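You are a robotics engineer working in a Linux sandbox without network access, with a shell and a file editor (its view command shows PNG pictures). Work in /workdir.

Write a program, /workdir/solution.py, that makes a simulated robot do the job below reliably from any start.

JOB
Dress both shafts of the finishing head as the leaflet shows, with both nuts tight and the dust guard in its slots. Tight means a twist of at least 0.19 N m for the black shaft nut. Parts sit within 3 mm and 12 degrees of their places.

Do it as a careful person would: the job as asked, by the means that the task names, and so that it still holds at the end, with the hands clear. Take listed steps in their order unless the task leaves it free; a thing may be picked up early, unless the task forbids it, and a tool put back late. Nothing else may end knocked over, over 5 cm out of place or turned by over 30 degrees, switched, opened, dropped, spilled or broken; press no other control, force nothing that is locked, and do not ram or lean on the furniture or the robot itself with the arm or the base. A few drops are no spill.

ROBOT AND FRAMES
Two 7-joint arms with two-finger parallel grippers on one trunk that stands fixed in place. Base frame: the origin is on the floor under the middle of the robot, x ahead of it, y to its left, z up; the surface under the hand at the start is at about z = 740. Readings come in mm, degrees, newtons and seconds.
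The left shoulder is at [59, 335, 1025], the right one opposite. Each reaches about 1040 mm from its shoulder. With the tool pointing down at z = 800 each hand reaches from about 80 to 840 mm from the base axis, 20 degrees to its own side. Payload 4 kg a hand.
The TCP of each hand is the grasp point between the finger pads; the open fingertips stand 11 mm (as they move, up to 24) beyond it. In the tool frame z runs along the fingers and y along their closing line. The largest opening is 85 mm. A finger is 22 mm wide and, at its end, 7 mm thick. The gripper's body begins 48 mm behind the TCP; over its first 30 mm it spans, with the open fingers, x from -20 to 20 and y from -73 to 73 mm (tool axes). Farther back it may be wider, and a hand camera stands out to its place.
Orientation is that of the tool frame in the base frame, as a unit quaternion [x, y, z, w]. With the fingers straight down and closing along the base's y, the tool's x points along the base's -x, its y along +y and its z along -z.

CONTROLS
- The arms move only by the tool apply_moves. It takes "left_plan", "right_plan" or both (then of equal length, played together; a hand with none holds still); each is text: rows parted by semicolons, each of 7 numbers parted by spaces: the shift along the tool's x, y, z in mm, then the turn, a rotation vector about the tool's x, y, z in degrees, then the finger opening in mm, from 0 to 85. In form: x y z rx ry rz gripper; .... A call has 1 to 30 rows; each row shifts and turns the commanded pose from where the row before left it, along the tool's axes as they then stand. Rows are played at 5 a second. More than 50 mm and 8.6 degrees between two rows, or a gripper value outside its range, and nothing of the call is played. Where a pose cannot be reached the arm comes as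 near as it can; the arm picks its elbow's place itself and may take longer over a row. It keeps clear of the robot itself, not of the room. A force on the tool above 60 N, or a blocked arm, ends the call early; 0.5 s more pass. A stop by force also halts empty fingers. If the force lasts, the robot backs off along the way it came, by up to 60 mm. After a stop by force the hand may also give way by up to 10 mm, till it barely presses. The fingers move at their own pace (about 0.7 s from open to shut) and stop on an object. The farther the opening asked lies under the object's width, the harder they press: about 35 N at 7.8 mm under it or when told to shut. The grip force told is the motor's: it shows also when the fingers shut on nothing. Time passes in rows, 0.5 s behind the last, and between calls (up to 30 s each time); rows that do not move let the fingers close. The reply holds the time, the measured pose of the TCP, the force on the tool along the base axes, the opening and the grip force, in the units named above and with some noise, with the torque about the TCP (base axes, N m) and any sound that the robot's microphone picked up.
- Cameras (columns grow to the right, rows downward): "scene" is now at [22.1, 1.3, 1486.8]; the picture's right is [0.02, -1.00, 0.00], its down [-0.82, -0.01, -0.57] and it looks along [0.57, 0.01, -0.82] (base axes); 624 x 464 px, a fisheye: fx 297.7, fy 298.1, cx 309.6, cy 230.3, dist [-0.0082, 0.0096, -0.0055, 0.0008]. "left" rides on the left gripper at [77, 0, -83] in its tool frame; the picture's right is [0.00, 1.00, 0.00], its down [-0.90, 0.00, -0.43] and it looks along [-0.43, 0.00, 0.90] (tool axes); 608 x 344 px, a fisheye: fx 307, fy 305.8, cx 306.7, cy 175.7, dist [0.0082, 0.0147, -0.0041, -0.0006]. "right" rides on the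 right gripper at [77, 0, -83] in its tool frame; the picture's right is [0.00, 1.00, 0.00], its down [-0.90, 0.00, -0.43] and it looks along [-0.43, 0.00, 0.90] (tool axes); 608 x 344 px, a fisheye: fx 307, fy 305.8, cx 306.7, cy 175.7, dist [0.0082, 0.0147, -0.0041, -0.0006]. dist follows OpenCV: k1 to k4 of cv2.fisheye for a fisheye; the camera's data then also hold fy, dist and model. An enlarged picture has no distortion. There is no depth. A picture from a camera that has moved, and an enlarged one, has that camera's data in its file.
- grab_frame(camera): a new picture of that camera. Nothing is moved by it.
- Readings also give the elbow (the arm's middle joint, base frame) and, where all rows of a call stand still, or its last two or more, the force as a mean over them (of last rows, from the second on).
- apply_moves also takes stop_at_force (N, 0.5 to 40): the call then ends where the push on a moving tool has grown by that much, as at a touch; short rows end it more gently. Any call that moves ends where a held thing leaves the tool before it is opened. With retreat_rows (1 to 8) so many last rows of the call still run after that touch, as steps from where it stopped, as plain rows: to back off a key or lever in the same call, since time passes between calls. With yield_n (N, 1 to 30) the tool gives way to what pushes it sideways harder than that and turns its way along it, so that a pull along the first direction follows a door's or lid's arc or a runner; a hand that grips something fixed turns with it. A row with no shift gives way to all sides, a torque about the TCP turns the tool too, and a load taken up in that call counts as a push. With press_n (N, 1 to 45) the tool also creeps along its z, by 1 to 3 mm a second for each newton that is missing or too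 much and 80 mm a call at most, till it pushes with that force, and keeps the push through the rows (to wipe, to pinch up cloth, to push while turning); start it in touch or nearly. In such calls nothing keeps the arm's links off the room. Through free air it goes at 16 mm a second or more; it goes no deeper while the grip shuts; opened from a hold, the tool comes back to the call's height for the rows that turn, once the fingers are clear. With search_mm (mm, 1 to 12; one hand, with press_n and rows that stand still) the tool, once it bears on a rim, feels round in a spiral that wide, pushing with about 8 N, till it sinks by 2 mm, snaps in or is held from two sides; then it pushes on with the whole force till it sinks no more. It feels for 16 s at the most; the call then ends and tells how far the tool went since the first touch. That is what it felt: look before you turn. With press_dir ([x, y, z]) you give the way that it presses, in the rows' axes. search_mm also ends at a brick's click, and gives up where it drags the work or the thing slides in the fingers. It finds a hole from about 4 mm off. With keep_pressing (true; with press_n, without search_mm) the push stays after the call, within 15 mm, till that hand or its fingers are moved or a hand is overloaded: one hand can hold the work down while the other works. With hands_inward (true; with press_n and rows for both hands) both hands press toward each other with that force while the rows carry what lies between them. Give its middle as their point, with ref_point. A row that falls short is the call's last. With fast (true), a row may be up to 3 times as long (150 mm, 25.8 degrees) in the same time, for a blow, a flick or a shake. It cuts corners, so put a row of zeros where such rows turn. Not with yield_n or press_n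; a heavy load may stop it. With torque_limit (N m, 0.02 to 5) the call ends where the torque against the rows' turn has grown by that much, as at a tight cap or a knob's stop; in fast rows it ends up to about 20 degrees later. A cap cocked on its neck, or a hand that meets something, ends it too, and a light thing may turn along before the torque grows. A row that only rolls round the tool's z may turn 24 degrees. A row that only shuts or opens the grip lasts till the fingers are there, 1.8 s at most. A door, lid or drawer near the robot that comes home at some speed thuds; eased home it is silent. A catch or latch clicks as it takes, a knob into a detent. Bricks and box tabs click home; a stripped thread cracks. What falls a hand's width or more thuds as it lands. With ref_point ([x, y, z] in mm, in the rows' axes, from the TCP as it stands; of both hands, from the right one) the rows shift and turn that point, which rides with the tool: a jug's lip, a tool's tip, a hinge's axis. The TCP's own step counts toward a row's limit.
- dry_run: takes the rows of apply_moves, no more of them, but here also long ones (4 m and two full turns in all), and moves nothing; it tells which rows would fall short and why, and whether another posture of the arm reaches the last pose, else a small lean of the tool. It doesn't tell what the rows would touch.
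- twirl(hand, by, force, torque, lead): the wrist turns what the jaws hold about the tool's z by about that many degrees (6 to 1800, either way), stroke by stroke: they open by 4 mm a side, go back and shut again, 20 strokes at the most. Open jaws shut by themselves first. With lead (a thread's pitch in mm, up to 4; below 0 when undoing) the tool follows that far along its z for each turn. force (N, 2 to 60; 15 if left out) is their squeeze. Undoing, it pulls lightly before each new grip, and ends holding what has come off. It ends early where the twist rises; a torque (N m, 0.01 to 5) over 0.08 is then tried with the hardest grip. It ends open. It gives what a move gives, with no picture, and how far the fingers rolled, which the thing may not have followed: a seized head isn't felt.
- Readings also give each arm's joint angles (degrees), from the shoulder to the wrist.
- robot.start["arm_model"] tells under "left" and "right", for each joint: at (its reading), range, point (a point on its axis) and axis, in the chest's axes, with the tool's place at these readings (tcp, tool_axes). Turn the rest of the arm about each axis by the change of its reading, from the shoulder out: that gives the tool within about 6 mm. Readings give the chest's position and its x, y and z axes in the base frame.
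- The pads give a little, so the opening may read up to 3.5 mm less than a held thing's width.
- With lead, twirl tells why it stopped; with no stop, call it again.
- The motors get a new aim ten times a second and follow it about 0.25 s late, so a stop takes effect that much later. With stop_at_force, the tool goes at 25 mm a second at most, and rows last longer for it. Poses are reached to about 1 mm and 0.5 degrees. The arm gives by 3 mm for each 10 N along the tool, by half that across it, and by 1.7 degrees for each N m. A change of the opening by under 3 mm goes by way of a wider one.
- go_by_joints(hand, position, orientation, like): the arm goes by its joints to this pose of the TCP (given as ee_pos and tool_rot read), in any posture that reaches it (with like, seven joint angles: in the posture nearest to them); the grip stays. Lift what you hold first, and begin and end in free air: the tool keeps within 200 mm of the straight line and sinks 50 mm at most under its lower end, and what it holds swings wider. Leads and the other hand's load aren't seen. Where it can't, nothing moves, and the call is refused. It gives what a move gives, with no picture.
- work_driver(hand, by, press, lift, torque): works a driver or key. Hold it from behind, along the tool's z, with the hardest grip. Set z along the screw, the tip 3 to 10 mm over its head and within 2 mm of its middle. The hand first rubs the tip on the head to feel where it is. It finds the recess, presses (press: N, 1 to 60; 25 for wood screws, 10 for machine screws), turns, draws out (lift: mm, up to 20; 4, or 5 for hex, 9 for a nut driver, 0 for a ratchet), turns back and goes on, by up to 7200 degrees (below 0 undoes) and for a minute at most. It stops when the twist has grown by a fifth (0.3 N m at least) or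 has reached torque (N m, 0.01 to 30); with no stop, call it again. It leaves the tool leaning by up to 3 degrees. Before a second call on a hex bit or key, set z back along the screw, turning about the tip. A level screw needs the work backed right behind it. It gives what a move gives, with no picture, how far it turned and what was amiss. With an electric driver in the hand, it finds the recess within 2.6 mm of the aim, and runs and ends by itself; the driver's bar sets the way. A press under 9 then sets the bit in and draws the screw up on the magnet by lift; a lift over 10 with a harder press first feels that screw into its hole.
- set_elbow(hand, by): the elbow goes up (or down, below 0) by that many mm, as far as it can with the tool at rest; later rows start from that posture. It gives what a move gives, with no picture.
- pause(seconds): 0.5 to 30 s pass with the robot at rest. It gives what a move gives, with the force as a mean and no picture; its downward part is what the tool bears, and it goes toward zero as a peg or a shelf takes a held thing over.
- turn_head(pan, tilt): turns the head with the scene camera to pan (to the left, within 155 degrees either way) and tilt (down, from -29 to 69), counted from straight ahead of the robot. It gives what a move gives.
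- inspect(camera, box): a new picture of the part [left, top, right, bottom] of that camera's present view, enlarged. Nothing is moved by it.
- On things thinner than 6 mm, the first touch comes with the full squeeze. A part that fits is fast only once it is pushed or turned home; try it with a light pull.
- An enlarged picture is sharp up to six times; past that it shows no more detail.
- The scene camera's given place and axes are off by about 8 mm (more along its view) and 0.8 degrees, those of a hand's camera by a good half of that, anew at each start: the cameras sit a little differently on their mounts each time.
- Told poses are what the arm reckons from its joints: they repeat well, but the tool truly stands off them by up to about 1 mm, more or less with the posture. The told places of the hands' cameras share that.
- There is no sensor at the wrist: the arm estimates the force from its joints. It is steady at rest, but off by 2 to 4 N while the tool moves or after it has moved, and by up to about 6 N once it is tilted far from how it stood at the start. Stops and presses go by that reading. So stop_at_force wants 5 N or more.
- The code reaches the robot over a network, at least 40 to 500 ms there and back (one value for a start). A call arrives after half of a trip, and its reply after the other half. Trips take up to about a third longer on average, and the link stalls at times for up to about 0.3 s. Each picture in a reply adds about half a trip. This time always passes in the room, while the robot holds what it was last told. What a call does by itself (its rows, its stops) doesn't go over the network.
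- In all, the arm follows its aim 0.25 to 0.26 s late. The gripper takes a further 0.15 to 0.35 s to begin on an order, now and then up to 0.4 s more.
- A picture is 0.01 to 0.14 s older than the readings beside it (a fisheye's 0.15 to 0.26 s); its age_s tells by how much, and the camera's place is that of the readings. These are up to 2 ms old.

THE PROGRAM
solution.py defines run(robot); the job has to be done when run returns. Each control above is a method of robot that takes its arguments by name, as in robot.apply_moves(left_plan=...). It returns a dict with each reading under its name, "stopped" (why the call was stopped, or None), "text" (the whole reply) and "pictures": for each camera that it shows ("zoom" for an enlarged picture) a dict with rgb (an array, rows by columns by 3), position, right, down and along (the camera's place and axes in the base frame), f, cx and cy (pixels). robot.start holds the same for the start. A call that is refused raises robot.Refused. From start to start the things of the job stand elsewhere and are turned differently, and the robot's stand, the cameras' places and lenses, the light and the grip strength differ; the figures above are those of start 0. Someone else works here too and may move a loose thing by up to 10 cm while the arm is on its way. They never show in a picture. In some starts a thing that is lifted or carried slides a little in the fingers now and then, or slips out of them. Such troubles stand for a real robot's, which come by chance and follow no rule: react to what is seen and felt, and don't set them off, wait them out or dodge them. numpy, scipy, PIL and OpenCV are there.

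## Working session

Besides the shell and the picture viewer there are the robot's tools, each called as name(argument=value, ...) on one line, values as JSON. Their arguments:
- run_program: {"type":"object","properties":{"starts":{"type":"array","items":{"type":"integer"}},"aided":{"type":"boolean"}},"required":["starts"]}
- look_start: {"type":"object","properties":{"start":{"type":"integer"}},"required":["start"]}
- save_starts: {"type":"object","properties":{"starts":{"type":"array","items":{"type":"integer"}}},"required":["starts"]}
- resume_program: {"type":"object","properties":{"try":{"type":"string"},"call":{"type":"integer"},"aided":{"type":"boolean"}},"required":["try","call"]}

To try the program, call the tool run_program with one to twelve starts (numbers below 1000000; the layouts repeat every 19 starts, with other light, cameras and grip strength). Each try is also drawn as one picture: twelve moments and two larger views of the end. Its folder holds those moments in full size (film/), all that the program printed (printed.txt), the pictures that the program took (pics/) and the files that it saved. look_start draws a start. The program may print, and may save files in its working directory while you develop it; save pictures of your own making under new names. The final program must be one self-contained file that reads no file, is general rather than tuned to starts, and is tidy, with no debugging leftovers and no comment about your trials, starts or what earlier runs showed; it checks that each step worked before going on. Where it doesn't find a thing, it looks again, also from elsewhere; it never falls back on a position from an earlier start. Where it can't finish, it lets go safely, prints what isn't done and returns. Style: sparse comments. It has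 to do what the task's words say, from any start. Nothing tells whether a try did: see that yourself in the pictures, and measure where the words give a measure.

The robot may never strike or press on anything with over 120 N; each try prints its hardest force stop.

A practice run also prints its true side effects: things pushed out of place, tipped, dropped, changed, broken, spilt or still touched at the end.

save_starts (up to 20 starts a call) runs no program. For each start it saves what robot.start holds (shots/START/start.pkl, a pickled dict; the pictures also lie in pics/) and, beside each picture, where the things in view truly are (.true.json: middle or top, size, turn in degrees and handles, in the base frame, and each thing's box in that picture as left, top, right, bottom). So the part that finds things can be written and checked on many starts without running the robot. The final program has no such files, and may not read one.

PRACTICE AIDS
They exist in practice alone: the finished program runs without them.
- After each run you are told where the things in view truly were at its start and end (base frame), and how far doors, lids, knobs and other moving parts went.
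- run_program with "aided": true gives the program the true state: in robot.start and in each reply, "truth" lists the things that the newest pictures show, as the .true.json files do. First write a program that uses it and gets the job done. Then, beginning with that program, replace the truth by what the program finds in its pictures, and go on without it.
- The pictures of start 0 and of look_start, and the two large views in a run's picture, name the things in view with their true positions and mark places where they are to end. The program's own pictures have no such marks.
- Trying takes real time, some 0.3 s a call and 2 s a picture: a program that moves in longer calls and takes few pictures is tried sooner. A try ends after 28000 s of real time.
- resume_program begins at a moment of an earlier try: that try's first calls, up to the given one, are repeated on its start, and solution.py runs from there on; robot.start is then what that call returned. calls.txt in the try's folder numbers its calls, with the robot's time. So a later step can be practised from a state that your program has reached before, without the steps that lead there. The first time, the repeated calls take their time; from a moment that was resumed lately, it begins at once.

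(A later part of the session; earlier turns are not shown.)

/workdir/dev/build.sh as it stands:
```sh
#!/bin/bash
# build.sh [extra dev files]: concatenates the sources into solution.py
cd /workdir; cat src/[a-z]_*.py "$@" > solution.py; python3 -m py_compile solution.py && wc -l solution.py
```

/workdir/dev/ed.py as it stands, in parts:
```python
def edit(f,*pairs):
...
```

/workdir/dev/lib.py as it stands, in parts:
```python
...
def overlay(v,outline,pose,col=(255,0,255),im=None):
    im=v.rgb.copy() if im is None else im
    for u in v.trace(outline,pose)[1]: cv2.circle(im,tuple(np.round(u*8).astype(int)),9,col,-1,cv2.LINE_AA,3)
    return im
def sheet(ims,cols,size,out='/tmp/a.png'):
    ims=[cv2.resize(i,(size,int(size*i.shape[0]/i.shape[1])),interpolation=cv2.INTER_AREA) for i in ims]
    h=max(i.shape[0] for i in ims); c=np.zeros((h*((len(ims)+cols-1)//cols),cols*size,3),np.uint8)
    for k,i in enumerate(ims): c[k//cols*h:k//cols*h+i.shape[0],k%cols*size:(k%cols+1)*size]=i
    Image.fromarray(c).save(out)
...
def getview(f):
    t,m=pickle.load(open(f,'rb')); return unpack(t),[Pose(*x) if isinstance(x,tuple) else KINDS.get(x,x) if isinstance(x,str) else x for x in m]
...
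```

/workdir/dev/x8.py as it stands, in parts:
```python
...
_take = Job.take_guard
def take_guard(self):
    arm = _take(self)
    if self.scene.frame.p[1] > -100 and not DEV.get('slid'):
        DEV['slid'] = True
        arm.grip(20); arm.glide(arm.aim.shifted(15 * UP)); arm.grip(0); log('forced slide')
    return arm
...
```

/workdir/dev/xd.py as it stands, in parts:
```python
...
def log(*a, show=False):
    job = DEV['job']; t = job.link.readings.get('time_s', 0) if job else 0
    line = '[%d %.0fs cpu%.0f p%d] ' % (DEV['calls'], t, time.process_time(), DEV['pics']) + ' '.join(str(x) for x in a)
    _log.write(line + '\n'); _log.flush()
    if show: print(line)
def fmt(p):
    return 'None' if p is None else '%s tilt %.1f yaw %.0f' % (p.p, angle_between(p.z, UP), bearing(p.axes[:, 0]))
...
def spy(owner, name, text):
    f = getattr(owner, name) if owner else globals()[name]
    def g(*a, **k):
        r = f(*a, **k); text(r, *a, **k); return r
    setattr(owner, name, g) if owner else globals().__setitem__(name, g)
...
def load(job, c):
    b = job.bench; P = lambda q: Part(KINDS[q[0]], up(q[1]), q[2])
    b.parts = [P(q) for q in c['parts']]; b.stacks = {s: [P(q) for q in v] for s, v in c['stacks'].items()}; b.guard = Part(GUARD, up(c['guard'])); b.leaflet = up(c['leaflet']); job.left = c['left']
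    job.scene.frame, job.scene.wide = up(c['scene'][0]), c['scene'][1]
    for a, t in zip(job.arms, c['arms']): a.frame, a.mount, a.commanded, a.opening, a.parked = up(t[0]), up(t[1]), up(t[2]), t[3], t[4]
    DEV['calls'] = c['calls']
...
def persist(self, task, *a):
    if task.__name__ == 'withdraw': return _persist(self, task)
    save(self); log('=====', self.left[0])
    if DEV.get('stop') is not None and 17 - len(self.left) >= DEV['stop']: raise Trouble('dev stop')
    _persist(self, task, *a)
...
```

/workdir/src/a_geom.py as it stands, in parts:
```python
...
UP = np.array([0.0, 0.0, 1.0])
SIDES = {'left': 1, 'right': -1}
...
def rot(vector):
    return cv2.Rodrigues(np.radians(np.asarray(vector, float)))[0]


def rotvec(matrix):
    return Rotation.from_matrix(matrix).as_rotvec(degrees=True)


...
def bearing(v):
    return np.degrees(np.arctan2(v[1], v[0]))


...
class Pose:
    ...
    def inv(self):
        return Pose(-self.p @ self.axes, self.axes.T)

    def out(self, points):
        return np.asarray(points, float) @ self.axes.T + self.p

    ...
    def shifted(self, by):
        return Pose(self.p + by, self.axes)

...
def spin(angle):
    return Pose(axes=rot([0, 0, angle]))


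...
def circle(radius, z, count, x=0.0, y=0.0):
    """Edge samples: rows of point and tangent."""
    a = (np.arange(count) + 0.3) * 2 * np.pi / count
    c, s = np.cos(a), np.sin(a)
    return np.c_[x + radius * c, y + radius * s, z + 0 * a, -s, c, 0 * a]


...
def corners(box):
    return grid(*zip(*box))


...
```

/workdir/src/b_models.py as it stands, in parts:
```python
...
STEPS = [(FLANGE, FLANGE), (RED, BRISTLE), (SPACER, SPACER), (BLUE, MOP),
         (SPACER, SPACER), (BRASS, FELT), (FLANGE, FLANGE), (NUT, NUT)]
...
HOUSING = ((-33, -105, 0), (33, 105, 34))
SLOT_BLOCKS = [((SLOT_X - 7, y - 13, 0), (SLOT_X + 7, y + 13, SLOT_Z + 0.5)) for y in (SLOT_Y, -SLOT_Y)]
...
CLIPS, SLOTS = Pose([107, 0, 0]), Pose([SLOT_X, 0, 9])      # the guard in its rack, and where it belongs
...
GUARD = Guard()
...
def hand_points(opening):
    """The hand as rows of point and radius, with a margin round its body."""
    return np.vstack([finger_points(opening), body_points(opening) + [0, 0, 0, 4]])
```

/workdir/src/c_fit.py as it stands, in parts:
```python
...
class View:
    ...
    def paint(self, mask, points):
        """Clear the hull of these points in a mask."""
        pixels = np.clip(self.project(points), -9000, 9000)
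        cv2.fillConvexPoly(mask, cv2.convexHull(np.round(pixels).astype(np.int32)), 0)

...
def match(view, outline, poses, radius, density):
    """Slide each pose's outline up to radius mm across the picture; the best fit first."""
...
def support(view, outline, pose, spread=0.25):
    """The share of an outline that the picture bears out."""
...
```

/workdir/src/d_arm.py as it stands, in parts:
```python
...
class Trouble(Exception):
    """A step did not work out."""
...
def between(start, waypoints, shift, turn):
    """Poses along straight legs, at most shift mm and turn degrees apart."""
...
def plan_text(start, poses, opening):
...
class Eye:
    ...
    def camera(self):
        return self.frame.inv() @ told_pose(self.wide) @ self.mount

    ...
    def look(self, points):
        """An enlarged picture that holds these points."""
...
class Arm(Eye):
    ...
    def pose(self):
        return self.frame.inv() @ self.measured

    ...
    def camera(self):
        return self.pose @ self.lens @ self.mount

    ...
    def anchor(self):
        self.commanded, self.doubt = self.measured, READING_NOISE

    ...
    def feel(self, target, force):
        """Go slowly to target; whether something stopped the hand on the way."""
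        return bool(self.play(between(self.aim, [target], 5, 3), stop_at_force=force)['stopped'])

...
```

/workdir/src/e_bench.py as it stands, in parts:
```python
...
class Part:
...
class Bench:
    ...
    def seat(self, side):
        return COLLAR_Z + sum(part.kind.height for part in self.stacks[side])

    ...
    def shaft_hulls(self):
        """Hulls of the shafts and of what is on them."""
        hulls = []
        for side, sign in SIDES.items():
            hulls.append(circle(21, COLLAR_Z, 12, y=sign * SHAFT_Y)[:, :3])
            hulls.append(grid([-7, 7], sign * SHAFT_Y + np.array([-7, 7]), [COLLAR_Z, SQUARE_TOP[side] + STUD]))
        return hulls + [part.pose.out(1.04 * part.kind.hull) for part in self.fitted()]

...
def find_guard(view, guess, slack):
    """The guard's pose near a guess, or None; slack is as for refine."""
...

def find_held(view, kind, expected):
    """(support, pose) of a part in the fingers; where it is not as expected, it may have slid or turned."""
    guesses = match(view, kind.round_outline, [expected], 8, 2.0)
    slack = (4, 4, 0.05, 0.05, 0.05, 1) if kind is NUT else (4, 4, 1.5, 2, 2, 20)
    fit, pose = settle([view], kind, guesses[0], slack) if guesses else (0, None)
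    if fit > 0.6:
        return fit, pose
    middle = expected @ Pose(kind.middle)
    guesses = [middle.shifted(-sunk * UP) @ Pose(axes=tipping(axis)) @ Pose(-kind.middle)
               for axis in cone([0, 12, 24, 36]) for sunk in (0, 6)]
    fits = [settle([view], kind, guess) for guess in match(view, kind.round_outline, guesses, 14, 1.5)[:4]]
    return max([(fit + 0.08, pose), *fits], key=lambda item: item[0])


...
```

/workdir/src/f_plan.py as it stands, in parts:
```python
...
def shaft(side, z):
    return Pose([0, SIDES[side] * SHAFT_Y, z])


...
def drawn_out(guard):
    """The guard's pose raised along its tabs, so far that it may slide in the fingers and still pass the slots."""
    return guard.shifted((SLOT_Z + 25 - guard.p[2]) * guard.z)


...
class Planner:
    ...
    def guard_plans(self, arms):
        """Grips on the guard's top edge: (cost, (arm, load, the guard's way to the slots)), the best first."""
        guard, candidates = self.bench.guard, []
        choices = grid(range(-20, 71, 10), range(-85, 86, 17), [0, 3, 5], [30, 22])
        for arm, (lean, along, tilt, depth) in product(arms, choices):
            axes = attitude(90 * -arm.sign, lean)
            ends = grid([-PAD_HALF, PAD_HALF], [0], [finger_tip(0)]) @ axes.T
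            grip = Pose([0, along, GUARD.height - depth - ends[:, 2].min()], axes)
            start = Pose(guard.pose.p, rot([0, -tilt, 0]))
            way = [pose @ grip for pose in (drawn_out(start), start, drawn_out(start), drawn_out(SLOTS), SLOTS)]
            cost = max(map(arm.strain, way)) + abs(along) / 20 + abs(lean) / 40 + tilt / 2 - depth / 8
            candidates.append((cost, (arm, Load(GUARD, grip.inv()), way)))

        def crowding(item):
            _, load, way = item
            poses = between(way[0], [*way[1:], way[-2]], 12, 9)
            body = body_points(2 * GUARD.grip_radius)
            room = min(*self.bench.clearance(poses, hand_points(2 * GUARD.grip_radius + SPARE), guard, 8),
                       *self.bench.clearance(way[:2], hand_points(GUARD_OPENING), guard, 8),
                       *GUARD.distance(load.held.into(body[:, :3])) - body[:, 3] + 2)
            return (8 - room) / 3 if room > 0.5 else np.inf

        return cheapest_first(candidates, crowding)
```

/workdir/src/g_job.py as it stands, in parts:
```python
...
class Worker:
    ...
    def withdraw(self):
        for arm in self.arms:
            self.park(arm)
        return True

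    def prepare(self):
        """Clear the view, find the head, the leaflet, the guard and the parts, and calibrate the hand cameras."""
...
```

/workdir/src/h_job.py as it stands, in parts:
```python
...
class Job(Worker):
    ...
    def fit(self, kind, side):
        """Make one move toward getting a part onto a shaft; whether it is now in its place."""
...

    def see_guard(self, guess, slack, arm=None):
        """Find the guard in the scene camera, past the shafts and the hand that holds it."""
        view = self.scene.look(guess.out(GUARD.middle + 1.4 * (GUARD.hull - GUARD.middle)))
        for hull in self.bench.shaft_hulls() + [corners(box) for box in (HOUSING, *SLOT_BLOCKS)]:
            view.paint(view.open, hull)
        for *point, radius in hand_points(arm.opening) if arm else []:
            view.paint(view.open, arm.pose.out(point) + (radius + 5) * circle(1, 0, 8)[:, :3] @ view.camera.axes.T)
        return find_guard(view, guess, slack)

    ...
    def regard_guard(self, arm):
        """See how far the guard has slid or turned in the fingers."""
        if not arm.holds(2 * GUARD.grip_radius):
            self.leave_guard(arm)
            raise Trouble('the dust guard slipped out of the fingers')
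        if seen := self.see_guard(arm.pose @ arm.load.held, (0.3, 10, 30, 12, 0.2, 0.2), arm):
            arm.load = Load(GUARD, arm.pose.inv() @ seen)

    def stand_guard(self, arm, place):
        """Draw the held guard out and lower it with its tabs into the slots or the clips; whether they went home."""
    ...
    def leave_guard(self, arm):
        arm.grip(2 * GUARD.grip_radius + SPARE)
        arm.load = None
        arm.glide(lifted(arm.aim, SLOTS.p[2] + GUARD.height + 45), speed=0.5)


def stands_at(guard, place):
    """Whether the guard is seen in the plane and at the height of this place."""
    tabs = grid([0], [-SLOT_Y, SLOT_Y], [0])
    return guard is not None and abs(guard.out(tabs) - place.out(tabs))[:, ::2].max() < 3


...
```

View /tmp/a.png

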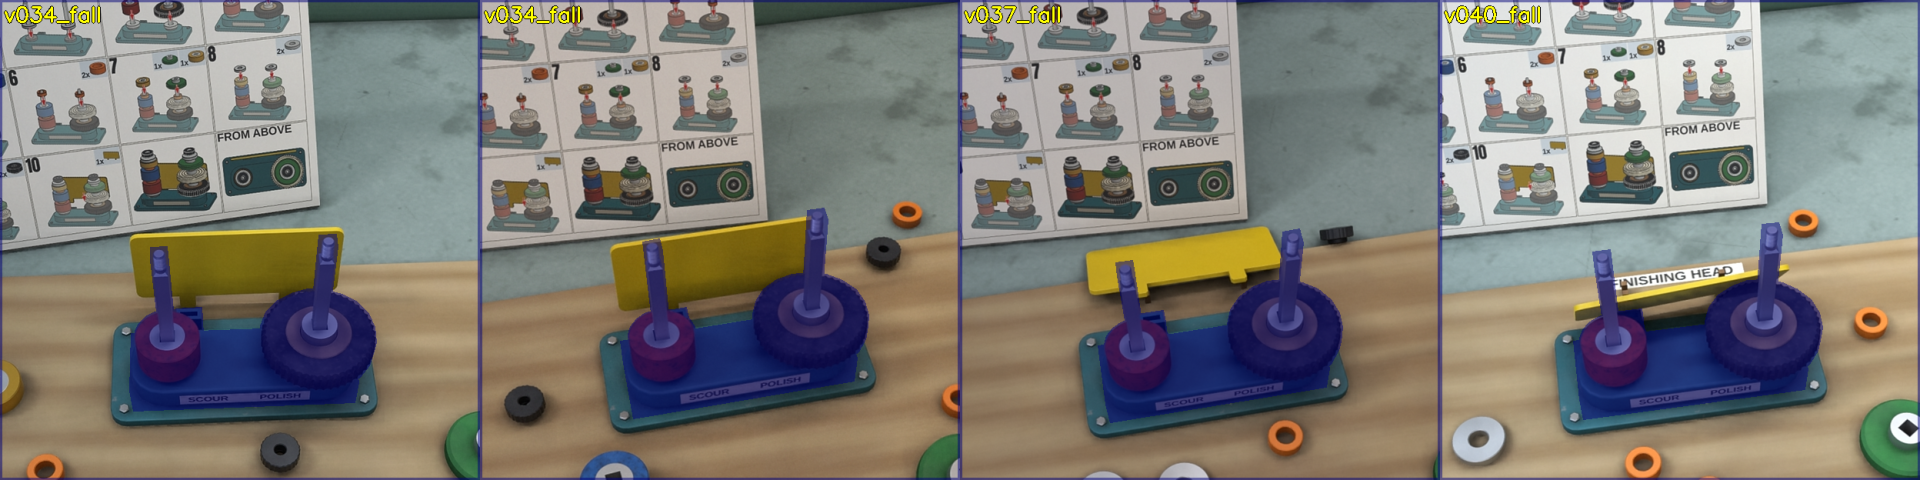

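```bash
cd /workdir && cat dev/ed.py && cat > /tmp/e1.py <<'EOF'
exec(open('/workdir/dev/ed.py').read())
edit('e_bench.py', '''def find_held(view, kind, expected):''', '''def find_stray_guard(view):
    """The guard's pose if it stands somewhere on the board round its clips, or None."""
    guesses = match(view, GUARD.outline, [CLIPS @ spin(turn) for turn in range(-30, 31, 5)], 110, 0.6)
    return next(filter(None, (find_guard(view, guess, (10, 10, 0.5, 0.5, 3, 5)) for guess in guesses[:3])), None)


def find_held(view, kind, expected):''')
EOF
python3 /tmp/e1.py && cat > dev/t41.py <<'EOF'
exec(open('/workdir/dev/lib.py').read())
ims=[]
for f in sorted(glob.glob('/workdir/runs/034*/v*_fall.pkl')):
    v,_=getview(f); t=time.time()
    p=find_stray_guard(v)
    print(f.split('runs/')[1], p and p.p.round(1), p and rotvec(p.axes).round(1), p and round(support(v,GUARD.outline,p),2), '%.1fs'%(time.time()-t))
    ims.append(overlay(v,GUARD.outline,p) if p else v.rgb)
sheet(ims,4,480)
EOF
python3 dev/t41.py
```

```text
def edit(f,*pairs):
    p='/workdir/src/'+f; s=open(p).read()
    for a,b in zip(pairs[::2],pairs[1::2]):
        if isinstance(a,tuple):
            i=s.index(a[0]); j=s.index(a[1],i+1) if a[1] else len(s); s=s[:i]+b+s[j:]
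        else:
            assert s.count(a)==1,(s.count(a),a); s=s.replace(a,b)
    open(p,'w').write(s)
034_start0/v034_fall.pkl [106.9  -2.5  -0. ] [-0.1  0.5 -0.4] 0.9 0.1s
034_start1/v038_fall.pkl [106.7   1.3  -0.2] [-0.1  0.5  0.1] 0.9 0.2s
034_start2/v034_fall.pkl [106.7  -1.4  -0.4] [0.2 0.7 0.4] 0.92 0.1s
034_start3/v034_fall.pkl [91.9  1.4 -0.4] [0.2 0.5 0.3] 0.96 0.1s
034_start5/v037_fall.pkl [100.9   5.5   0. ] [-0.1  0.4 -4.1] 0.55 0.3s
034_start6/v034_fall.pkl [84.   0.4  0. ] [ 0.1  0.5 -0. ] 0.95 0.2s
034_start7/v034_fall.pkl [100.7  21.8  -0. ] [-0.1  0.1 -6. ] 0.59 0.3s
034_start9/v040_fall.pkl None None None 0.3s
```

```bash
cd /workdir && cat > /tmp/e2.py <<'EOF'
exec(open('/workdir/dev/ed.py').read())
edit('e_bench.py', '''    return next(filter(None, (find_guard(view, guess, (10, 10, 0.5, 0.5, 3, 5)) for guess in guesses[:3])), None)
''', '''    poses = (find_guard(view, guess, (10, 10, 0.5, 0.5, 3, 5)) for guess in guesses[:3])
    return next((pose for pose in poses if pose and support(view, GUARD.outline, pose) > 0.7), None)
''')
edit('h_job.py', ('    def see_guard(self', '    def take_guard'), '''    def guard_view(self, pose, zoom=1.4, arm=None):
        """The scene camera's view round a pose of the guard, past the shafts and the hand that holds it."""
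        view = self.scene.look(pose.out(GUARD.middle + zoom * (GUARD.hull - GUARD.middle)))
        for hull in self.bench.shaft_hulls() + [corners(box) for box in (HOUSING, *SLOT_BLOCKS)]:
            view.paint(view.open, hull)
        for *point, radius in hand_points(arm.opening) if arm else []:
            view.paint(view.open, arm.pose.out(point) + (radius + 5) * circle(1, 0, 8)[:, :3] @ view.camera.axes.T)
        return view

    def locate_guard(self):
        """The guard's pose in or near its clips, or else where it was last or on the slots."""
        if pose := find_stray_guard(self.guard_view(CLIPS, 2.4)):
            return pose
        for guess in (self.bench.guard.pose, CLIPS, SLOTS.shifted(10 * UP)):
            if pose := find_guard(self.guard_view(guess), guess, (0.5, 10, 10, 3, 3, 0.5)):
                return pose
        raise Trouble('the dust guard is not to be seen')

    def fit_guard(self):
        """Make one move toward getting the guard into its slots; whether it is now there."""
        self.withdraw()
        if self.offered and stands_at(find_guard(self.guard_view(SLOTS), SLOTS, (0.5, 1, 5, 3, 1, 0.5)), SLOTS):
            return True
        self.bench.guard.pose = self.locate_guard()
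        arm, self.offered = self.take_guard(), True
        if not self.stand_guard(arm, SLOTS):
            raise Trouble('the dust guard does not go into its slots')
        self.leave_guard(arm)
        return False

''',
'''        if seen := self.see_guard(arm.pose @ arm.load.held, (0.3, 10, 30, 12, 0.2, 0.2), arm):
''', '''        guess = arm.pose @ arm.load.held
        if seen := find_guard(self.guard_view(guess, arm=arm), guess, (0.3, 10, 30, 12, 0.2, 0.2)):
''')
edit('f_plan.py', '''            start = Pose(guard.pose.p, rot([0, -tilt, 0]))
''', '''            start = Pose(guard.pose.p, rot([0, 0, bearing(guard.pose.axes[:, 0])]) @ rot([0, -tilt, 0]))
''')
EOF
python3 /tmp/e2.py && cat dev/x8.py && ls dev && grep -n see_guard -r dev/*.py src
```

```text
def work(self):
    self.prepare()
    self.left = self.left[-1:]
    self.persist(self.fit_guard); self.left.pop(0)
Job.work = work
_take = Job.take_guard
def take_guard(self):
    arm = _take(self)
    if self.scene.frame.p[1] > -100 and not DEV.get('slid'):
        DEV['slid'] = True
        arm.grip(20); arm.glide(arm.aim.shifted(15 * UP)); arm.grip(0); log('forced slide')
    return arm
Job.take_guard = take_guard
base.py
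build.sh
ed.py
gfit.py
handgeo.py
headgeo.py
hops.py
kin.py
lay.py
leaf.pkl
lg.sh
lib.py
mock.py
mockall.sh
mont.py
partgeo.py
scene_reg.pkl
sheet.py
stats.py
sv.py
t1.py
t10.py
t11.py
t12.py
t13.py
t14.py
t15.py
t16.py
t17.py
t18.py
t19.py
t2.py
t20.py
t21.py
t3.py
t30.py
t31.py
t32.py
t33.py
t34.py
t35.py
t36.py
t37.py
t38.py
t39.py
t4.py
t40.py
t41.py
t5.py
t6.py
t7.py
t8.py
t9.py
tri.py
x1.py
x2.py
x3.py
x4.py
x5.py
x6.py
x7.py
x8.py
x9.py
xc.py
xd.py
xh.py
xs.py
dev/mock.py:59:    J.see_guard=lambda s,g,*a:g
```

```bash
cd /workdir && cat > /tmp/e3.py <<'EOF'
exec(open('/workdir/dev/ed.py').read())
edit('e_bench.py', ('def find_stray_guard(view):', 'def find_held'), '''def locate_guard(view):
    """The guard's pose in its clips, over the slots or, failing these, on the board nearby; or None."""
    guesses = [(guess, (0.5, 10, 10, 3, 3, 0.5), 0) for guess in (CLIPS, SLOTS.shifted(10 * UP))]
    strays = match(view, GUARD.outline, [CLIPS @ spin(turn) for turn in range(-30, 31, 5)], 110, 0.6)
    guesses += [(guess, (10, 10, 0.5, 0.5, 3, 5), 0.1) for guess in strays[:3]]
    fits = [(support(view, GUARD.outline, pose) - handicap, pose) for guess, slack, handicap in guesses
            if (pose := find_guard(view, guess, slack))]
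    return max((fit for fit in fits if fit[0] > 0.5), key=lambda fit: fit[0], default=(0.0, None))[1]


''')
edit('h_job.py', ('    def locate_guard(self', '    def fit_guard'), '',
'''        self.bench.guard.pose = self.locate_guard()
        arm, self.offered = self.take_guard(), True
''', '''        pose = locate_guard(self.guard_view(CLIPS, 1.5)) or locate_guard(self.guard_view(CLIPS, 2.6))
        if pose is None:
            raise Trouble('the dust guard is not to be seen')
        self.bench.guard.pose = pose
        arm, self.offered = self.take_guard(), True
''')
EOF
python3 /tmp/e3.py && cat > dev/t41.py <<'EOF'
exec(open('/workdir/dev/lib.py').read())
for f in sorted(glob.glob('/workdir/runs/034*/v*_fall.pkl'))+sorted(glob.glob('/workdir/runs/03[012]*/v*_guard.pkl')):
    v,(r,g)=getview(f); t=time.time()
    if 'fall' not in f and (g.p[2]>12 or int(f.split('/v')[1][:3])<10): continue
    for b in SLOT_BLOCKS: v.paint(v.open,corners(b))
    p=locate_guard(v)
    print(f.split('runs/')[1], r and r.p.round(1), '->', p and p.p.round(1), p and rotvec(p.axes).round(1), p and round(support(v,GUARD.outline,p),2), '%.1fs'%(time.time()-t))
EOF
python3 dev/t41.py
```

```text
034_start0/v034_fall.pkl None -> [107.   -2.5  -0.2] [ 0.   0.6 -0.2] 0.9 0.8s
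034_start1/v038_fall.pkl None -> [107.1   1.3  -0.9] [-0.1  0.7  0.1] 0.9 0.6s
034_start2/v034_fall.pkl None -> [107.3  -1.5  -1.5] [0.1 1.  0.3] 0.93 0.6s
034_start3/v034_fall.pkl None -> [91.9  1.5 -0.4] [0.2 0.5 0.3] 0.96 0.6s
034_start5/v037_fall.pkl None -> [107.   9.  -7.] [4.6 0.5 0. ] 0.61 0.6s
034_start6/v034_fall.pkl None -> [84.   0.4  0. ] [ 0.1  0.5 -0. ] 0.95 0.8s
034_start7/v034_fall.pkl None -> None None None 0.7s
034_start9/v040_fall.pkl None -> [107.    5.9  -1.9] [ 1.2  3.4 -0.1] 0.61 0.6s
030_start1/v218_guard.pkl [106.7  -0.1  -0.7] -> [107.1  -0.    4.4] [-0.3  2.9 -0.3] 0.79 0.6s
030_start1/v220_guard.pkl [59.  -3.6  9.9] -> [59. -0. 10.] [-0.   0.6 -0. ] 0.94 0.6s
030_start1/v222_guard.pkl [59.  -3.5  9.9] -> [59.  -0.   9.9] [-0.   0.4 -0. ] 0.94 0.7s
030_start1/v224_guard.pkl [59.  -4.5  9.5] -> [59.  -0.   9.4] [-0.1  0.5  0. ] 0.94 0.7s
030_start1/v226_guard.pkl [59.  -3.6 10. ] -> [59.  -0.  10.1] [-0.   0.4 -0. ] 0.94 0.7s
030_start1/v229_guard.pkl [59.  -3.5  9.9] -> [59.  -1.3  9.9] [0.2 0.5 0. ] 0.94 0.6s
030_start1/v231_guard.pkl [59.  -3.5  9.9] -> [59.  -1.3  9.9] [0.1 0.4 0. ] 0.94 0.7s
030_start1/v233_guard.pkl [59.   2.7  9.9] -> [59. -0. 10.] [-0.1  0.6 -0. ] 0.94 0.6s
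030_start1/v236_guard.pkl [59.  -3.5  9.6] -> [59.  -0.   9.5] [-0.1  0.4  0. ] 0.94 0.6s
030_start1/v238_guard.pkl [59.  3. 10.] -> [59. -0. 10.] [-0.1  0.5 -0. ] 0.94 0.5s
030_start1/v240_guard.pkl [59.   3.1  9.8] -> [59.  -1.3  9.8] [0.2 0.5 0. ] 0.94 0.5s
030_start1/v242_guard.pkl [59.  -3.4  9.9] -> [59. -0. 10.] [ 0.   0.5 -0. ] 0.94 0.5s
030_start1/v244_guard.pkl [59.  -3.3  9.9] -> [59.  -0.   9.9] [-0.1  0.5  0. ] 0.94 0.5s
030_start1/v246_guard.pkl [59.   3.5 10. ] -> [59.   0.  10.1] [-0.1  0.3 -0. ] 0.94 0.5s
030_start1/v248_guard.pkl [59.   3.  10.1] -> [59.   0.  10.1] [-0.1  0.7 -0. ] 0.94 0.6s
030_start15/v107_guard.pkl [107.   -0.1  -0.9] -> [107.1  -0.1  -1. ] [0.1 0.5 0.1] 0.95 0.7s
030_start15/v109_guard.pkl [59.   0.1  9. ] -> [59.   0.4  9. ] [0.1 0.3 0.1] 0.97 0.8s
030_start4/v192_guard.pkl [106.8  -0.1  -0.6] -> [107.1  -0.2  -0.9] [-0.   0.7 -0. ] 0.9 0.7s
030_start4/v194_guard.pkl [59.   0.   9.4] -> [59.   1.4  9.5] [ 0.3 -0.1 -0.1] 0.95 0.7s
030_start8/v120_guard.pkl [107.2  -0.2  -0.6] -> [107.   -0.2  -0.4] [-0.1  0.4  0. ] 0.91 0.8s
030_start8/v122_guard.pkl [59.  -3.9  9.3] -> [59.  -1.4  9.3] [0.2 0.3 0. ] 0.95 0.8s
030_start8/v124_guard.pkl [59. -4.  9.] -> [59. -0.  9.] [-0.1  0.7 -0. ] 0.96 0.8s
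030_start8/v126_guard.pkl [59.  -4.6  9.5] -> [59.   1.4  9.6] [-0.   0.5 -0. ] 0.96 0.8s
030_start8/v128_guard.pkl [59.  -4.   9.1] -> [59.  -0.   9.1] [-0.1  0.7  0. ] 0.96 0.5s
030_start8/v130_guard.pkl [59.  -3.9  9.5] -> [59.  -0.   9.6] [-0.1  0.3 -0. ] 0.95 0.6s
030_start8/v132_guard.pkl [59.  -3.8  9.6] -> [59.  -0.   9.7] [-0.1  0.4  0. ] 0.96 0.5s
030_start8/v134_guard.pkl [59.  -4.7  9.6] -> [59.  -0.   9.6] [-0.1  0.9  0. ] 0.97 0.6s
030_start8/v136_guard.pkl [59.  -3.9  9.7] -> [59.  -1.4  9.7] [0.  0.5 0.1] 0.96 0.6s
030_start8/v138_guard.pkl [59.   0.2  9.4] -> [59.  -1.4  9.6] [-0.   0.5  0. ] 0.96 0.5s
031_start1/v024_guard.pkl [106.9  -0.4  -0.7] -> [107.1  -0.3  -1. ] [0.  0.7 0. ] 0.89 0.7s
031_start1/v028_guard.pkl [59.8 -0.8  9.3] -> [59.1 -0.9  9.1] [-0.   0.7 -0. ] 0.95 0.8s
031_start1/v029_guard.pkl [59.6 -0.5  8.8] -> [59.6 -0.5  8.7] [-0.1  0.7 -0. ] 0.94 0.7s
031_start12/v016_guard.pkl [106.    0.2  -0.3] -> [106.9  -0.   -1.1] [0.3 0.9 0.3] 0.82 1.0s
031_start12/v032_guard.pkl [106.    0.2  -0.3] -> [107.   -0.1  -1.3] [0.2 0.9 0.2] 0.89 0.9s
031_start12/v035_guard.pkl [59.1  0.1  9.3] -> [59.2  0.   9.1] [0.3 0.2 0.1] 0.89 0.8s
031_start12/v036_guard.pkl [59.2  0.2  9.1] -> [59.2  0.2  9.1] [0.2 0.6 0.1] 0.91 0.9s
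031_start17/v022_guard.pkl [107.2  -0.2  -1. ] -> [107.4  -0.3  -1.1] [0.  0.7 0. ] 0.92 0.8s
031_start17/v026_guard.pkl [59.   0.1 10. ] -> [59.   0.2  9. ] [0.  0.1 0.2] 0.96 0.8s
031_start17/v027_guard.pkl [58.9  0.2  9. ] -> [58.9  0.2  8.9] [-0.   0.9  0.1] 0.95 0.9s
031_start4/v022_guard.pkl [107.   -0.2  -1.2] -> [107.3  -0.3  -1.4] [0.1 0.8 0.1] 0.93 0.7s
031_start4/v026_guard.pkl [58.9 -0.2  9.5] -> [59.6 -0.5  8.6] [0.1 0.4 0.2] 0.94 0.6s
031_start4/v027_guard.pkl [59.6 -0.4  8.5] -> [59.6 -0.5  8.5] [0.  0.7 0.1] 0.95 0.6s
032_start21/v106_guard.pkl [107.1  -0.2  -0.9] -> [107.   -0.4  -0.8] [-0.1  0.7 -0. ] 0.89 0.5s
032_start21/v109_guard.pkl None -> [107.    4.7   7.3] [ 0.6 -0.  -0. ] 0.51 0.5s
032_start21/v110_guard.pkl [59.  -0.   9.9] -> [59.  -0.   9.9] [0.  0.4 0. ] 0.96 0.5s
032_start23/v098_guard.pkl [107.2   0.1  -0.3] -> [107.    0.   -0.2] [0.1 0.4 0.1] 0.91 0.6s
032_start23/v101_guard.pkl None -> None None None 0.5s
032_start23/v102_guard.pkl [59.  -0.   9.7] -> [59.   0.5  9.6] [-0.   0.6 -0. ] 0.96 0.5s
032_start29/v115_guard.pkl [107.2  -0.1  -0.8] -> [107.   -0.3  -0.7] [-0.1  0.7 -0. ] 0.92 0.5s
032_start29/v119_guard.pkl None -> [59.   3.6  9.4] [0.1 0.6 0. ] 0.66 0.5s
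032_start29/v120_guard.pkl [59.  -0.3  9.7] -> [59.  -1.3  9.7] [0.1 0.6 0. ] 0.95 0.5s
032_start32/v095_guard.pkl [106.9  -0.1  -0.9] -> [107.   -0.1  -0.9] [0.2 0.6 0.2] 0.95 0.5s
032_start32/v098_guard.pkl [58.8 -0.1 10.3] -> [59.  -0.1  9.7] [ 0.   0.1 -0.1] 0.94 0.5s
032_start32/v099_guard.pkl [59.   0.   9.7] -> [59.   0.1  9.7] [ 0.1  0.3 -0. ] 0.95 0.5s
032_start33/v094_guard.pkl [106.7  -0.2  -0.2] -> [107.   -0.2  -0.4] [-0.   0.6 -0. ] 0.93 0.6s
032_start33/v097_guard.pkl [59.5  0.3 10.5] -> [59.  -0.4 10.8] [-1.5  0.4  0.1] 0.97 0.6s
032_start33/v098_guard.pkl [59.   0.1  9.2] -> [59.   0.2  9.1] [0.1 0.7 0.1] 0.96 0.7s
032_start34/v098_guard.pkl [107.4   0.   -0.9] -> [107.2  -0.   -0.7] [0.1 0.4 0.1] 0.94 0.8s
032_start34/v101_guard.pkl [59.4  0.3  9.8] -> [59.   0.3  9.9] [-0.  -0.1  0. ] 0.96 0.7s
032_start34/v102_guard.pkl [59.  -0.   9.6] -> [59.   0.1  9.5] [0.1 0.4 0. ] 0.97 0.8s
032_start35/v096_guard.pkl [106.7  -0.1  -0.5] -> [107.   -0.1  -1. ] [0.1 0.7 0.1] 0.95 0.7s
032_start35/v099_guard.pkl [59.1  0.7  9.6] -> [59.   0.6  9.3] [0.1 0.4 0. ] 0.97 0.8s
032_start35/v100_guard.pkl [59.   0.4  9.2] -> [59.   0.7  9.2] [0.2 0.4 0. ] 0.96 0.7s
032_start37/v095_guard.pkl [106.6  -0.1  -1. ] -> [107.1  -0.1  -1.4] [0.1 0.9 0.1] 0.95 0.9s
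032_start37/v098_guard.pkl [59.6  0.2  9.3] -> [59.   0.3  9.9] [0.1 0.1 0. ] 0.97 0.6s
032_start37/v099_guard.pkl [59.   0.3  9.8] -> [59.   0.3  9.8] [0.1 0.5 0.1] 0.97 0.7s
```

```bash
cd /workdir && sed -n 1,200p dev/mock.py && cat dev/mockall.sh
```

```text
import sys; argv=sys.argv; sys.argv=argv[:1]
exec(open('/workdir/dev/t16.py').read())
import os; REFUSE=os.environ.get('REFUSE')
class Mock:
    class Refused(Exception): pass
    def __init__(s,n):
        s.start=pickle.load(open('/workdir/shots/%d/start.pkl'%n,'rb')); s.r=dict(s.start); s.t=0; s.short=s.hops=0
        s.ch={h:Chain(s.start,h) for h in SIDES}; s.j={h:np.array(s.start[h+'_joint angles']) for h in SIDES}
        s.c={h:s.ch[h].forward(s.j[h])[0] for h in SIDES}; s.reply()
    def reply(s):
        for h in SIDES:
            s.r[h+'_ee_pos']=s.c[h].p; s.r[h+'_tool_rot']=Rotation.from_matrix(s.c[h].axes).as_quat(); s.r[h+'_joint angles']=s.j[h]
        s.r.update(stopped=None,text='',time_s=s.t); return dict(s.r)
    def apply_moves(s,left_plan=None,right_plan=None,**k):
        h='left' if left_plan else 'right'
        for row in (left_plan or right_plan).split(';'):
            v=np.array(row.split(),float); assert np.linalg.norm(v[:3])<=50 and np.linalg.norm(v[3:6])<=8.6 or np.linalg.norm(v[:5])<3 and abs(v[5])<=24,v
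            s.c[h]=s.c[h]@Pose(v[:3],rot(v[3:6])); j=s.ch[h].step(s.j[h],s.c[h]); s.t+=.2
            if j is None or (j<s.ch[h].limits[:,0]).any() or (j>s.ch[h].limits[:,1]).any(): s.short+=1
            else: s.j[h]=j
        s.t+=1; return s.reply()
    def pause(s,seconds): s.t+=seconds; return s.reply()
    def dry_run(s,**k): return {'text':'every row is in reach'}
    def twirl(s,**k): return dict(s.reply(),stopped='torque asked for')
    def go_by_joints(s,hand,position,orientation,like):
        if REFUSE and s.loaded(): raise s.Refused('no')
        T=Pose(position,Rotation.from_quat(orientation).as_matrix()); j=np.array(like,float); a=s.ch[hand].forward(j)[0]
        for x in np.linspace(.1,1,10): j=s.ch[hand].step(j,a.toward(T,x))
        s.j[hand],s.c[hand]=j,T; s.t+=8; s.hops+=abs(position[1])<715; return s.reply()
def sim(n):
    r=Mock(n); _,b=world(n); F,P=layout(n); out=[]
    free=lambda c:[p for p in c if all(np.linalg.norm(q.middle[:2]-p[:2])>q.kind.radius+30 for q in b.parts)][0]
    while len(b.loose(NUT))<2: b.parts.append(Part(NUT,Pose(free([[-90,-60,0],[-180,-18,-14],[-100,0,0],[20,-200,0],[20,200,0],[-90,-130,0],[-100,40,0],[-20,240,0]])) if n!=5 else Pose([165,-163,-14]),1))
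    while len(b.loose(SPACER))<4: b.parts.append(Part(SPACER,Pose([163,-80,-14]),1))
    for q in b.parts: q.pose=grounded(q.kind,q.pose)
    def ti(self,*a):
        Exception.__init__(self,*a)
        if 'too many' not in a[0] and 'refused' not in a[0]: out.append('[%s: %s]'%(sys._getframe(1).f_code.co_name+'<'+sys._getframe(2).f_code.co_name+'<'+sys._getframe(3).f_code.co_name,a[0][4:]))
    Trouble.__init__=ti
    import signal
    def alarm(*a): raise TimeoutError
    signal.signal(signal.SIGALRM,alarm); signal.alarm(240)
    class V:
        def __init__(s,a): s.camera=a.camera()
    class J(Job):
        def find_station(s): s.scene.frame=Pose(F); s.bench.__dict__.update(b.__dict__)
        def survey(s): [s.park(a) for a in s.arms]
        def regard_load(s,a): pass
        def pick(s,plan):
            if plan.relay: out.append('relay-'+plan.part.kind.colour)
            Job.pick(s,plan)
        def stand_guard(s,arm,place): out.append('guard %s lean %.0f y %.0f'%(arm.name,angle_between(arm.load.held.z,-UP),arm.load.held.inv().p[1])+' z %.0f tilt %.0f'%(arm.load.held.inv().p[2],angle_between(s.bench.guard.pose.z,UP))); return Job.stand_guard(s,arm,place)
        def drag(s,*a): out.append('drag'); Job.drag(s,*a); a[0].pose=Pose([*a[0].middle[:2],floor_height(a[0].middle[None])[0]])
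    r.r['left_width']=r.r['right_width']=5
    Arm.holds=lambda s,w:True; Eye.look=lambda s,p:V(s); Eye.glance=lambda s:V(s); Bench.survey=lambda s,v:[]
    G=globals(); G['colour_mask']=lambda *a:None; G['fit_head']=lambda vs,seed:(setattr(seed,'mount',Pose()),(Pose(),5))[1]
    G['identify']=lambda vs,m,k,mid,*a:(1,min(b.loose(k),key=lambda q:np.linalg.norm(q.middle-mid)).pose)
    G['settle']=lambda vs,k,p,*a,**kw:(1,p); G['find_on_shaft']=lambda v,k,seat,t:(1,seat)
    J.see_guard=lambda s,g,*a:g
    job=J(r); r.loaded=lambda:any(a.load for a in job.arms); t=time.time()
    try: job.work(); job.finish()
    except (Trouble,TimeoutError) as e: out.append('STOP %s'%job.left[0]+str([(q.kind.colour,q.middle.round().tolist()) for q in b.parts]))
    print(n,'cpu %.0f sim %.0f short %d hops %d'%(time.time()-t,r.t,r.short,r.hops),*[o for k,o in enumerate(out) if o not in out[max(0,k-2):k]],flush=True)
for n in map(int,argv[1:]): sim(n)
cd /workdir; python3 dev/mock.py 0 2 4 6 8 10 12 14 16 18 > /tmp/o1 2>&1 &  python3 dev/mock.py 1 3 5 7 9 11 13 15 17 > /tmp/o2 2>&1; wait; cat /tmp/o1 /tmp/o2 | cut -c1-${1:-400}
```

```bash
cd /workdir && sed -i 's/    J.see_guard=lambda s,g,\*a:g/    G["find_guard"]=lambda v,g,*a:g; G["locate_guard"]=lambda v:CLIPS; J.guard_view=lambda *a,**k:None/' dev/mock.py && cat > dev/x10.py <<'EOF'

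def work(self):
    self.prepare()
    for step in STEPS:
        for side, kind in zip(SIDES, step):
            self.bench.stacks[side].append(Part(kind, shaft(side, self.bench.seat(side))))
    self.left = self.left[-1:]
    key = (round(self.scene.frame.p[0] / 50 - 0.3), round(self.scene.frame.p[1] / 50 - 0.4))
    row = {(10, -1): 4, (12, -3): 3, (12, -2): 3, (9, -2): 4}.get(key, 3)
    self.withdraw(); arm = self.take_guard()
    arm.feel(drawn_out(arm.aim @ arm.load.held) @ arm.load.held.inv(), 12)
    a, b = arm.aim, drawn_out(SLOTS) @ arm.load.held.inv()
    poses = between(a, [b], 5, 3)
    poses = [a] * 3 + poses + [b] * 3
    text = plan_text(arm.commanded, [arm.frame @ p for p in poses], 0).split(';')
    text = [t if i < row else t.rsplit(' ', 1)[0] + ' 7' for i, t in enumerate(text)]
    self.link('apply_moves', **{arm.name + '_plan': ';'.join(text)}); arm.anchor(); log('DROP', key, row, arm.pose.p, show=True)
    self.leave_guard(arm)
    self.persist(self.fit_guard); self.left.pop(0)
Job.work = work
spy(None, 'locate_guard', lambda r, v: log('located', fmt(r), show=True))
EOF
python3 dev/mock.py 3 6 2>&1 | cut -c1-300; bash dev/build.sh dev/xd.py dev/x10.py
```

```text
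3 cpu 34 sim 966 short 0 hops 11 relay-dark guard right lean 0 y 0 z 99 tilt 0
6 cpu 30 sim 902 short 18 hops 7 relay-dark guard right lean 0 y 0 z 99 tilt 0
2156 solution.py
```

run_program(starts=[3,6,0,9], aided=true)

```text
start 3: the program ran to its end; ended at 145 s after 93 calls; force stops 0; side effects: none; picture: runs/035_start3/film.png
truly, at the start (base frame, mm): steel flange middle [339.0, 34.0, 753.0], turned 121.0 degrees; red scouring drum middle [527.0, 301.0, 770.0], turned 55.0 degrees; orange spacer middle [417.0, 151.0, 760.0], turned 71.0 degrees; blue scouring drum middle [336.0, 296.0, 764.0], turned -49.0 degrees; orange spacer middle [512.0, -295.0, 760.0], turned 21.0 degrees; brass edge burnisher middle [509.0, 206.0, 763.0], turned -97.0 degrees; steel flange middle [339.0, 111.0, 753.0], turned -156.0 degrees; steel flange middle [503.0, 138.0, 758.0], turned -178.0 degrees; black bristle wheel middle [606.0, -326.0, 770.0], turned 1.0 degrees; orange spacer middle [460.0, -384.0, 760.0], turned 109.0 degrees; white cloth mop middle [350.0, -379.0, 768.0], turned -10.0 degrees; orange spacer middle [517.0, -418.0, 746.0], turned 110.0 degrees; green felt wheel middle [419.0, -249.0, 768.0], turned 136.0 degrees; steel flange middle [427.0, 256.0, 758.0], turned -121.0 degrees; yellow dust guard middle [622.0, -30.0, 806.0], turned -90.0 degrees; black shaft nut middle [332.0, 209.0, 748.0], turned 49.0 degrees
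truly, at the end (base frame, mm): steel flange middle [339.0, 34.0, 753.0], turned 121.0 degrees; red scouring drum middle [527.0, 301.0, 770.0], turned 55.0 degrees; orange spacer middle [417.0, 151.0, 760.0], turned 71.0 degrees; blue scouring drum middle [336.0, 296.0, 764.0], turned -49.0 degrees; orange spacer middle [512.0, -295.0, 760.0], turned 21.0 degrees; brass edge burnisher middle [509.0, 206.0, 763.0], turned -97.0 degrees; steel flange middle [339.0, 111.0, 753.0], turned -156.0 degrees; steel flange middle [503.0, 138.0, 758.0], turned -178.0 degrees; black bristle wheel middle [606.0, -326.0, 770.0], turned 1.0 degrees; orange spacer middle [460.0, -384.0, 760.0], turned 109.0 degrees; white cloth mop middle [350.0, -379.0, 768.0], turned -10.0 degrees; orange spacer middle [517.0, -418.0, 746.0], turned 110.0 degrees; green felt wheel middle [419.0, -249.0, 768.0], turned 136.0 degrees; steel flange middle [427.0, 256.0, 758.0], turned -121.0 degrees; yellow dust guard middle [567.0, -30.0, 793.0], turned -90.0 degrees; black shaft nut middle [332.0, 209.0, 748.0], turned 49.0 degrees
[78 129s cpu12 p21] DROP (10, -1) 4 [ 59.9   0.7 152.3]
[84 137s cpu13 p22] located None
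[85 137s cpu14 p23] located None
[85 137s cpu14 p23] TROUBLE the dust guard is not to be seen
[86 137s cpu15 p24] located None
[87 137s cpu15 p25] located None
[87 137s cpu15 p25] TROUBLE the dust guard is not to be seen
[88 137s cpu16 p26] located None
[89 137s cpu17 p27] located None
[89 137s cpu17 p27] TROUBLE the dust guard is not to be seen
[90 137s cpu18 p28] located None
[91 137s cpu19 p29] located None
[91 137s cpu19 p29] TROUBLE the dust guard is not to be seen
[92 137s cpu19 p30] located None
[93 137s cpu20 p31] located None
[93 137s cpu20 p31] TROUBLE the dust guard is not to be seen
Stopped because the dust guard is not to be seen.
Not done: the dust guard in its slots.
[93 137s cpu20 p31] end

start 6: the program ran to its end; ended at 190 s after 105 calls; force stops 0; side effects: none; picture: runs/035_start6/film.png
truly, at the start (base frame, mm): steel flange middle [421.0, 150.0, 744.0], turned -97.0 degrees; red scouring drum middle [707.0, 225.0, 770.0], turned -11.0 degrees; orange spacer middle [534.0, -322.0, 760.0], turned 135.0 degrees; blue scouring drum middle [500.0, -1.0, 770.0], turned -175.0 degrees; orange spacer middle [424.0, -391.0, 746.0], turned 92.0 degrees; brass edge burnisher middle [602.0, 180.0, 763.0], turned -55.0 degrees; steel flange middle [438.0, -176.0, 753.0], turned 28.0 degrees; steel flange middle [438.0, -89.0, 752.0], turned -40.0 degrees; black bristle wheel middle [683.0, -425.0, 770.0], turned -70.0 degrees; orange spacer middle [502.0, -389.0, 760.0], turned -135.0 degrees; white cloth mop middle [470.0, -500.0, 767.0], turned 37.0 degrees; orange spacer middle [797.0, -356.0, 746.0], turned 28.0 degrees; green felt wheel middle [450.0, -296.0, 767.0], turned 2.0 degrees; steel flange middle [709.0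, 129.0, 758.0], turned 65.0 degrees; yellow dust guard middle [722.0, -130.0, 806.0], turned -90.0 degrees; black shaft nut middle [611.0, 69.0, 762.0], turned 109.0 degrees
truly, at the end (base frame, mm): steel flange middle [421.0, 150.0, 744.0], turned -97.0 degrees; red scouring drum middle [707.0, 225.0, 770.0], turned -11.0 degrees; orange spacer middle [534.0, -322.0, 760.0], turned 135.0 degrees; blue scouring drum middle [500.0, -1.0, 770.0], turned -175.0 degrees; orange spacer middle [424.0, -391.0, 746.0], turned 92.0 degrees; brass edge burnisher middle [602.0, 180.0, 763.0], turned -55.0 degrees; steel flange middle [438.0, -176.0, 753.0], turned 28.0 degrees; steel flange middle [438.0, -89.0, 752.0], turned -40.0 degrees; black bristle wheel middle [683.0, -425.0, 770.0], turned -70.0 degrees; orange spacer middle [502.0, -389.0, 760.0], turned -135.0 degrees; white cloth mop middle [470.0, -500.0, 767.0], turned 37.0 degrees; orange spacer middle [797.0, -356.0, 746.0], turned 28.0 degrees; green felt wheel middle [450.0, -296.0, 767.0], turned 2.0 degrees; steel flange middle [709.0, 129.0, 758.0], turned 65.0 degrees; yellow dust guard middle [674.0, -129.0, 816.0], turned -90.0 degrees; black shaft nut middle [611.0, 69.0, 762.0], turned 109.0 degrees
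[76 138s cpu15 p21] DROP (12, -3) 3 [ 58.8  -0.8 150.8]
[82 147s cpu16 p22] located [107.   -0.6   6.7] tilt 1.2 yaw 0
The finishing head is dressed.
[105 190s cpu20 p27] end

start 0: the program ran to its end; ended at 200 s after 105 calls; force stops 0; side effects: none; picture: runs/035_start0/film.png
truly, at the start (base frame, mm): steel flange middle [439.0, -102.0, 753.0], turned 57.0 degrees; red scouring drum middle [713.0, 184.0, 770.0], turned -106.0 degrees; orange spacer middle [697.0, -270.0, 760.0], turned -62.0 degrees; blue scouring drum middle [466.0, 289.0, 768.0], turned 10.0 degrees; orange spacer middle [593.0, -412.0, 760.0], turned 53.0 degrees; brass edge burnisher middle [602.0, 230.0, 763.0], turned -55.0 degrees; steel flange middle [437.0, 126.0, 752.0], turned 154.0 degrees; steel flange middle [596.0, 105.0, 758.0], turned -107.0 degrees; black bristle wheel middle [484.0, -451.0, 768.0], turned -146.0 degrees; orange spacer middle [691.0, -345.0, 760.0], turned 61.0 degrees; white cloth mop middle [814.0, -195.0, 755.0], turned 96.0 degrees; orange spacer middle [769.0, -398.0, 755.0], turned -95.0 degrees; green felt wheel middle [486.0, -288.0, 768.0], turned 73.0 degrees; steel flange middle [709.0, 102.0, 758.0], turned 31.0 degrees; yellow dust guard middle [722.0, -80.0, 806.0], turned -90.0 degrees; black shaft nut middle [522.0, 76.0, 762.0], turned -93.0 degrees
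truly, at the end (base frame, mm): steel flange middle [439.0, -102.0, 753.0], turned 57.0 degrees; red scouring drum middle [713.0, 184.0, 770.0], turned -106.0 degrees; orange spacer middle [697.0, -270.0, 760.0], turned -62.0 degrees; blue scouring drum middle [466.0, 289.0, 768.0], turned 10.0 degrees; orange spacer middle [593.0, -412.0, 760.0], turned 53.0 degrees; brass edge burnisher middle [602.0, 230.0, 763.0], turned -55.0 degrees; steel flange middle [437.0, 126.0, 752.0], turned 154.0 degrees; steel flange middle [596.0, 105.0, 758.0], turned -107.0 degrees; black bristle wheel middle [484.0, -451.0, 768.0], turned -146.0 degrees; orange spacer middle [691.0, -345.0, 760.0], turned 61.0 degrees; white cloth mop middle [814.0, -195.0, 755.0], turned 96.0 degrees; orange spacer middle [769.0, -398.0, 755.0], turned -95.0 degrees; green felt wheel middle [486.0, -288.0, 768.0], turned 73.0 degrees; steel flange middle [709.0, 102.0, 758.0], turned 31.0 degrees; yellow dust guard middle [674.0, -79.0, 816.0], turned -90.0 degrees; black shaft nut middle [522.0, 76.0, 762.0], turned -93.0 degrees
[74 140s cpu15 p21] DROP (12, -2) 3 [ 58.8  16.4 153.7]
[80 149s cpu16 p22] located [106.9   7.2   8.5] tilt 1.1 yaw -0
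The finishing head is dressed.
[105 200s cpu20 p27] end

start 9: the program ran to its end; ended at 183 s after 105 calls; force stops 0; side effects: none; picture: runs/035_start9/film.png
truly, at the start (base frame, mm): steel flange middle [471.0, 120.0, 758.0], turned 84.0 degrees; red scouring drum middle [626.0, 263.0, 770.0], turned 1.0 degrees; orange spacer middle [422.0, -24.0, 760.0], turned 177.0 degrees; blue scouring drum middle [332.0, 253.0, 764.0], turned -74.0 degrees; orange spacer middle [383.0, -77.0, 760.0], turned 89.0 degrees; brass edge burnisher middle [503.0, 205.0, 763.0], turned -108.0 degrees; steel flange middle [330.0, 6.0, 744.0], turned 115.0 degrees; steel flange middle [323.0, 176.0, 744.0], turned -170.0 degrees; black bristle wheel middle [683.0, -339.0, 765.0], turned -42.0 degrees; orange spacer middle [545.0, -265.0, 760.0], turned -90.0 degrees; white cloth mop middle [420.0, -422.0, 769.0], turned 68.0 degrees; orange spacer middle [700.0, -233.0, 746.0], turned 73.0 degrees; green felt wheel middle [410.0, -260.0, 768.0], turned -55.0 degrees; steel flange middle [602.0, 105.0, 758.0], turned -109.0 degrees; yellow dust guard middle [622.0, -80.0, 806.0], turned -90.0 degrees; black shaft nut middle [394.0, 125.0, 762.0], turned 147.0 degrees
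truly, at the end (base frame, mm): steel flange middle [471.0, 120.0, 758.0], turned 84.0 degrees; red scouring drum middle [626.0, 263.0, 770.0], turned 1.0 degrees; orange spacer middle [422.0, -24.0, 760.0], turned 177.0 degrees; blue scouring drum middle [331.0, 253.0, 764.0], turned -74.0 degrees; orange spacer middle [383.0, -77.0, 760.0], turned 89.0 degrees; brass edge burnisher middle [503.0, 205.0, 763.0], turned -108.0 degrees; steel flange middle [330.0, 6.0, 744.0], turned 115.0 degrees; steel flange middle [323.0, 176.0, 744.0], turned -170.0 degrees; black bristle wheel middle [683.0, -339.0, 765.0], turned -42.0 degrees; orange spacer middle [545.0, -265.0, 760.0], turned -90.0 degrees; white cloth mop middle [420.0, -422.0, 769.0], turned 68.0 degrees; orange spacer middle [700.0, -233.0, 746.0], turned 73.0 degrees; green felt wheel middle [410.0, -260.0, 768.0], turned -55.0 degrees; steel flange middle [602.0, 105.0, 758.0], turned -109.0 degrees; yellow dust guard middle [574.0, -80.0, 816.0], turned -90.0 degrees; black shaft nut middle [394.0, 125.0, 762.0], turned 147.0 degrees
[56 86s cpu3 p16] TROUBLE the right arm finds no clear way
[74 125s cpu9 p21] DROP (10, -2) 3 [ 59.2  -0.1 153.1]
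[80 134s cpu10 p22] located [107.   -0.3   5.9] tilt 1.0 yaw 0
The finishing head is dressed.
[105 182s cpu15 p27] end
```

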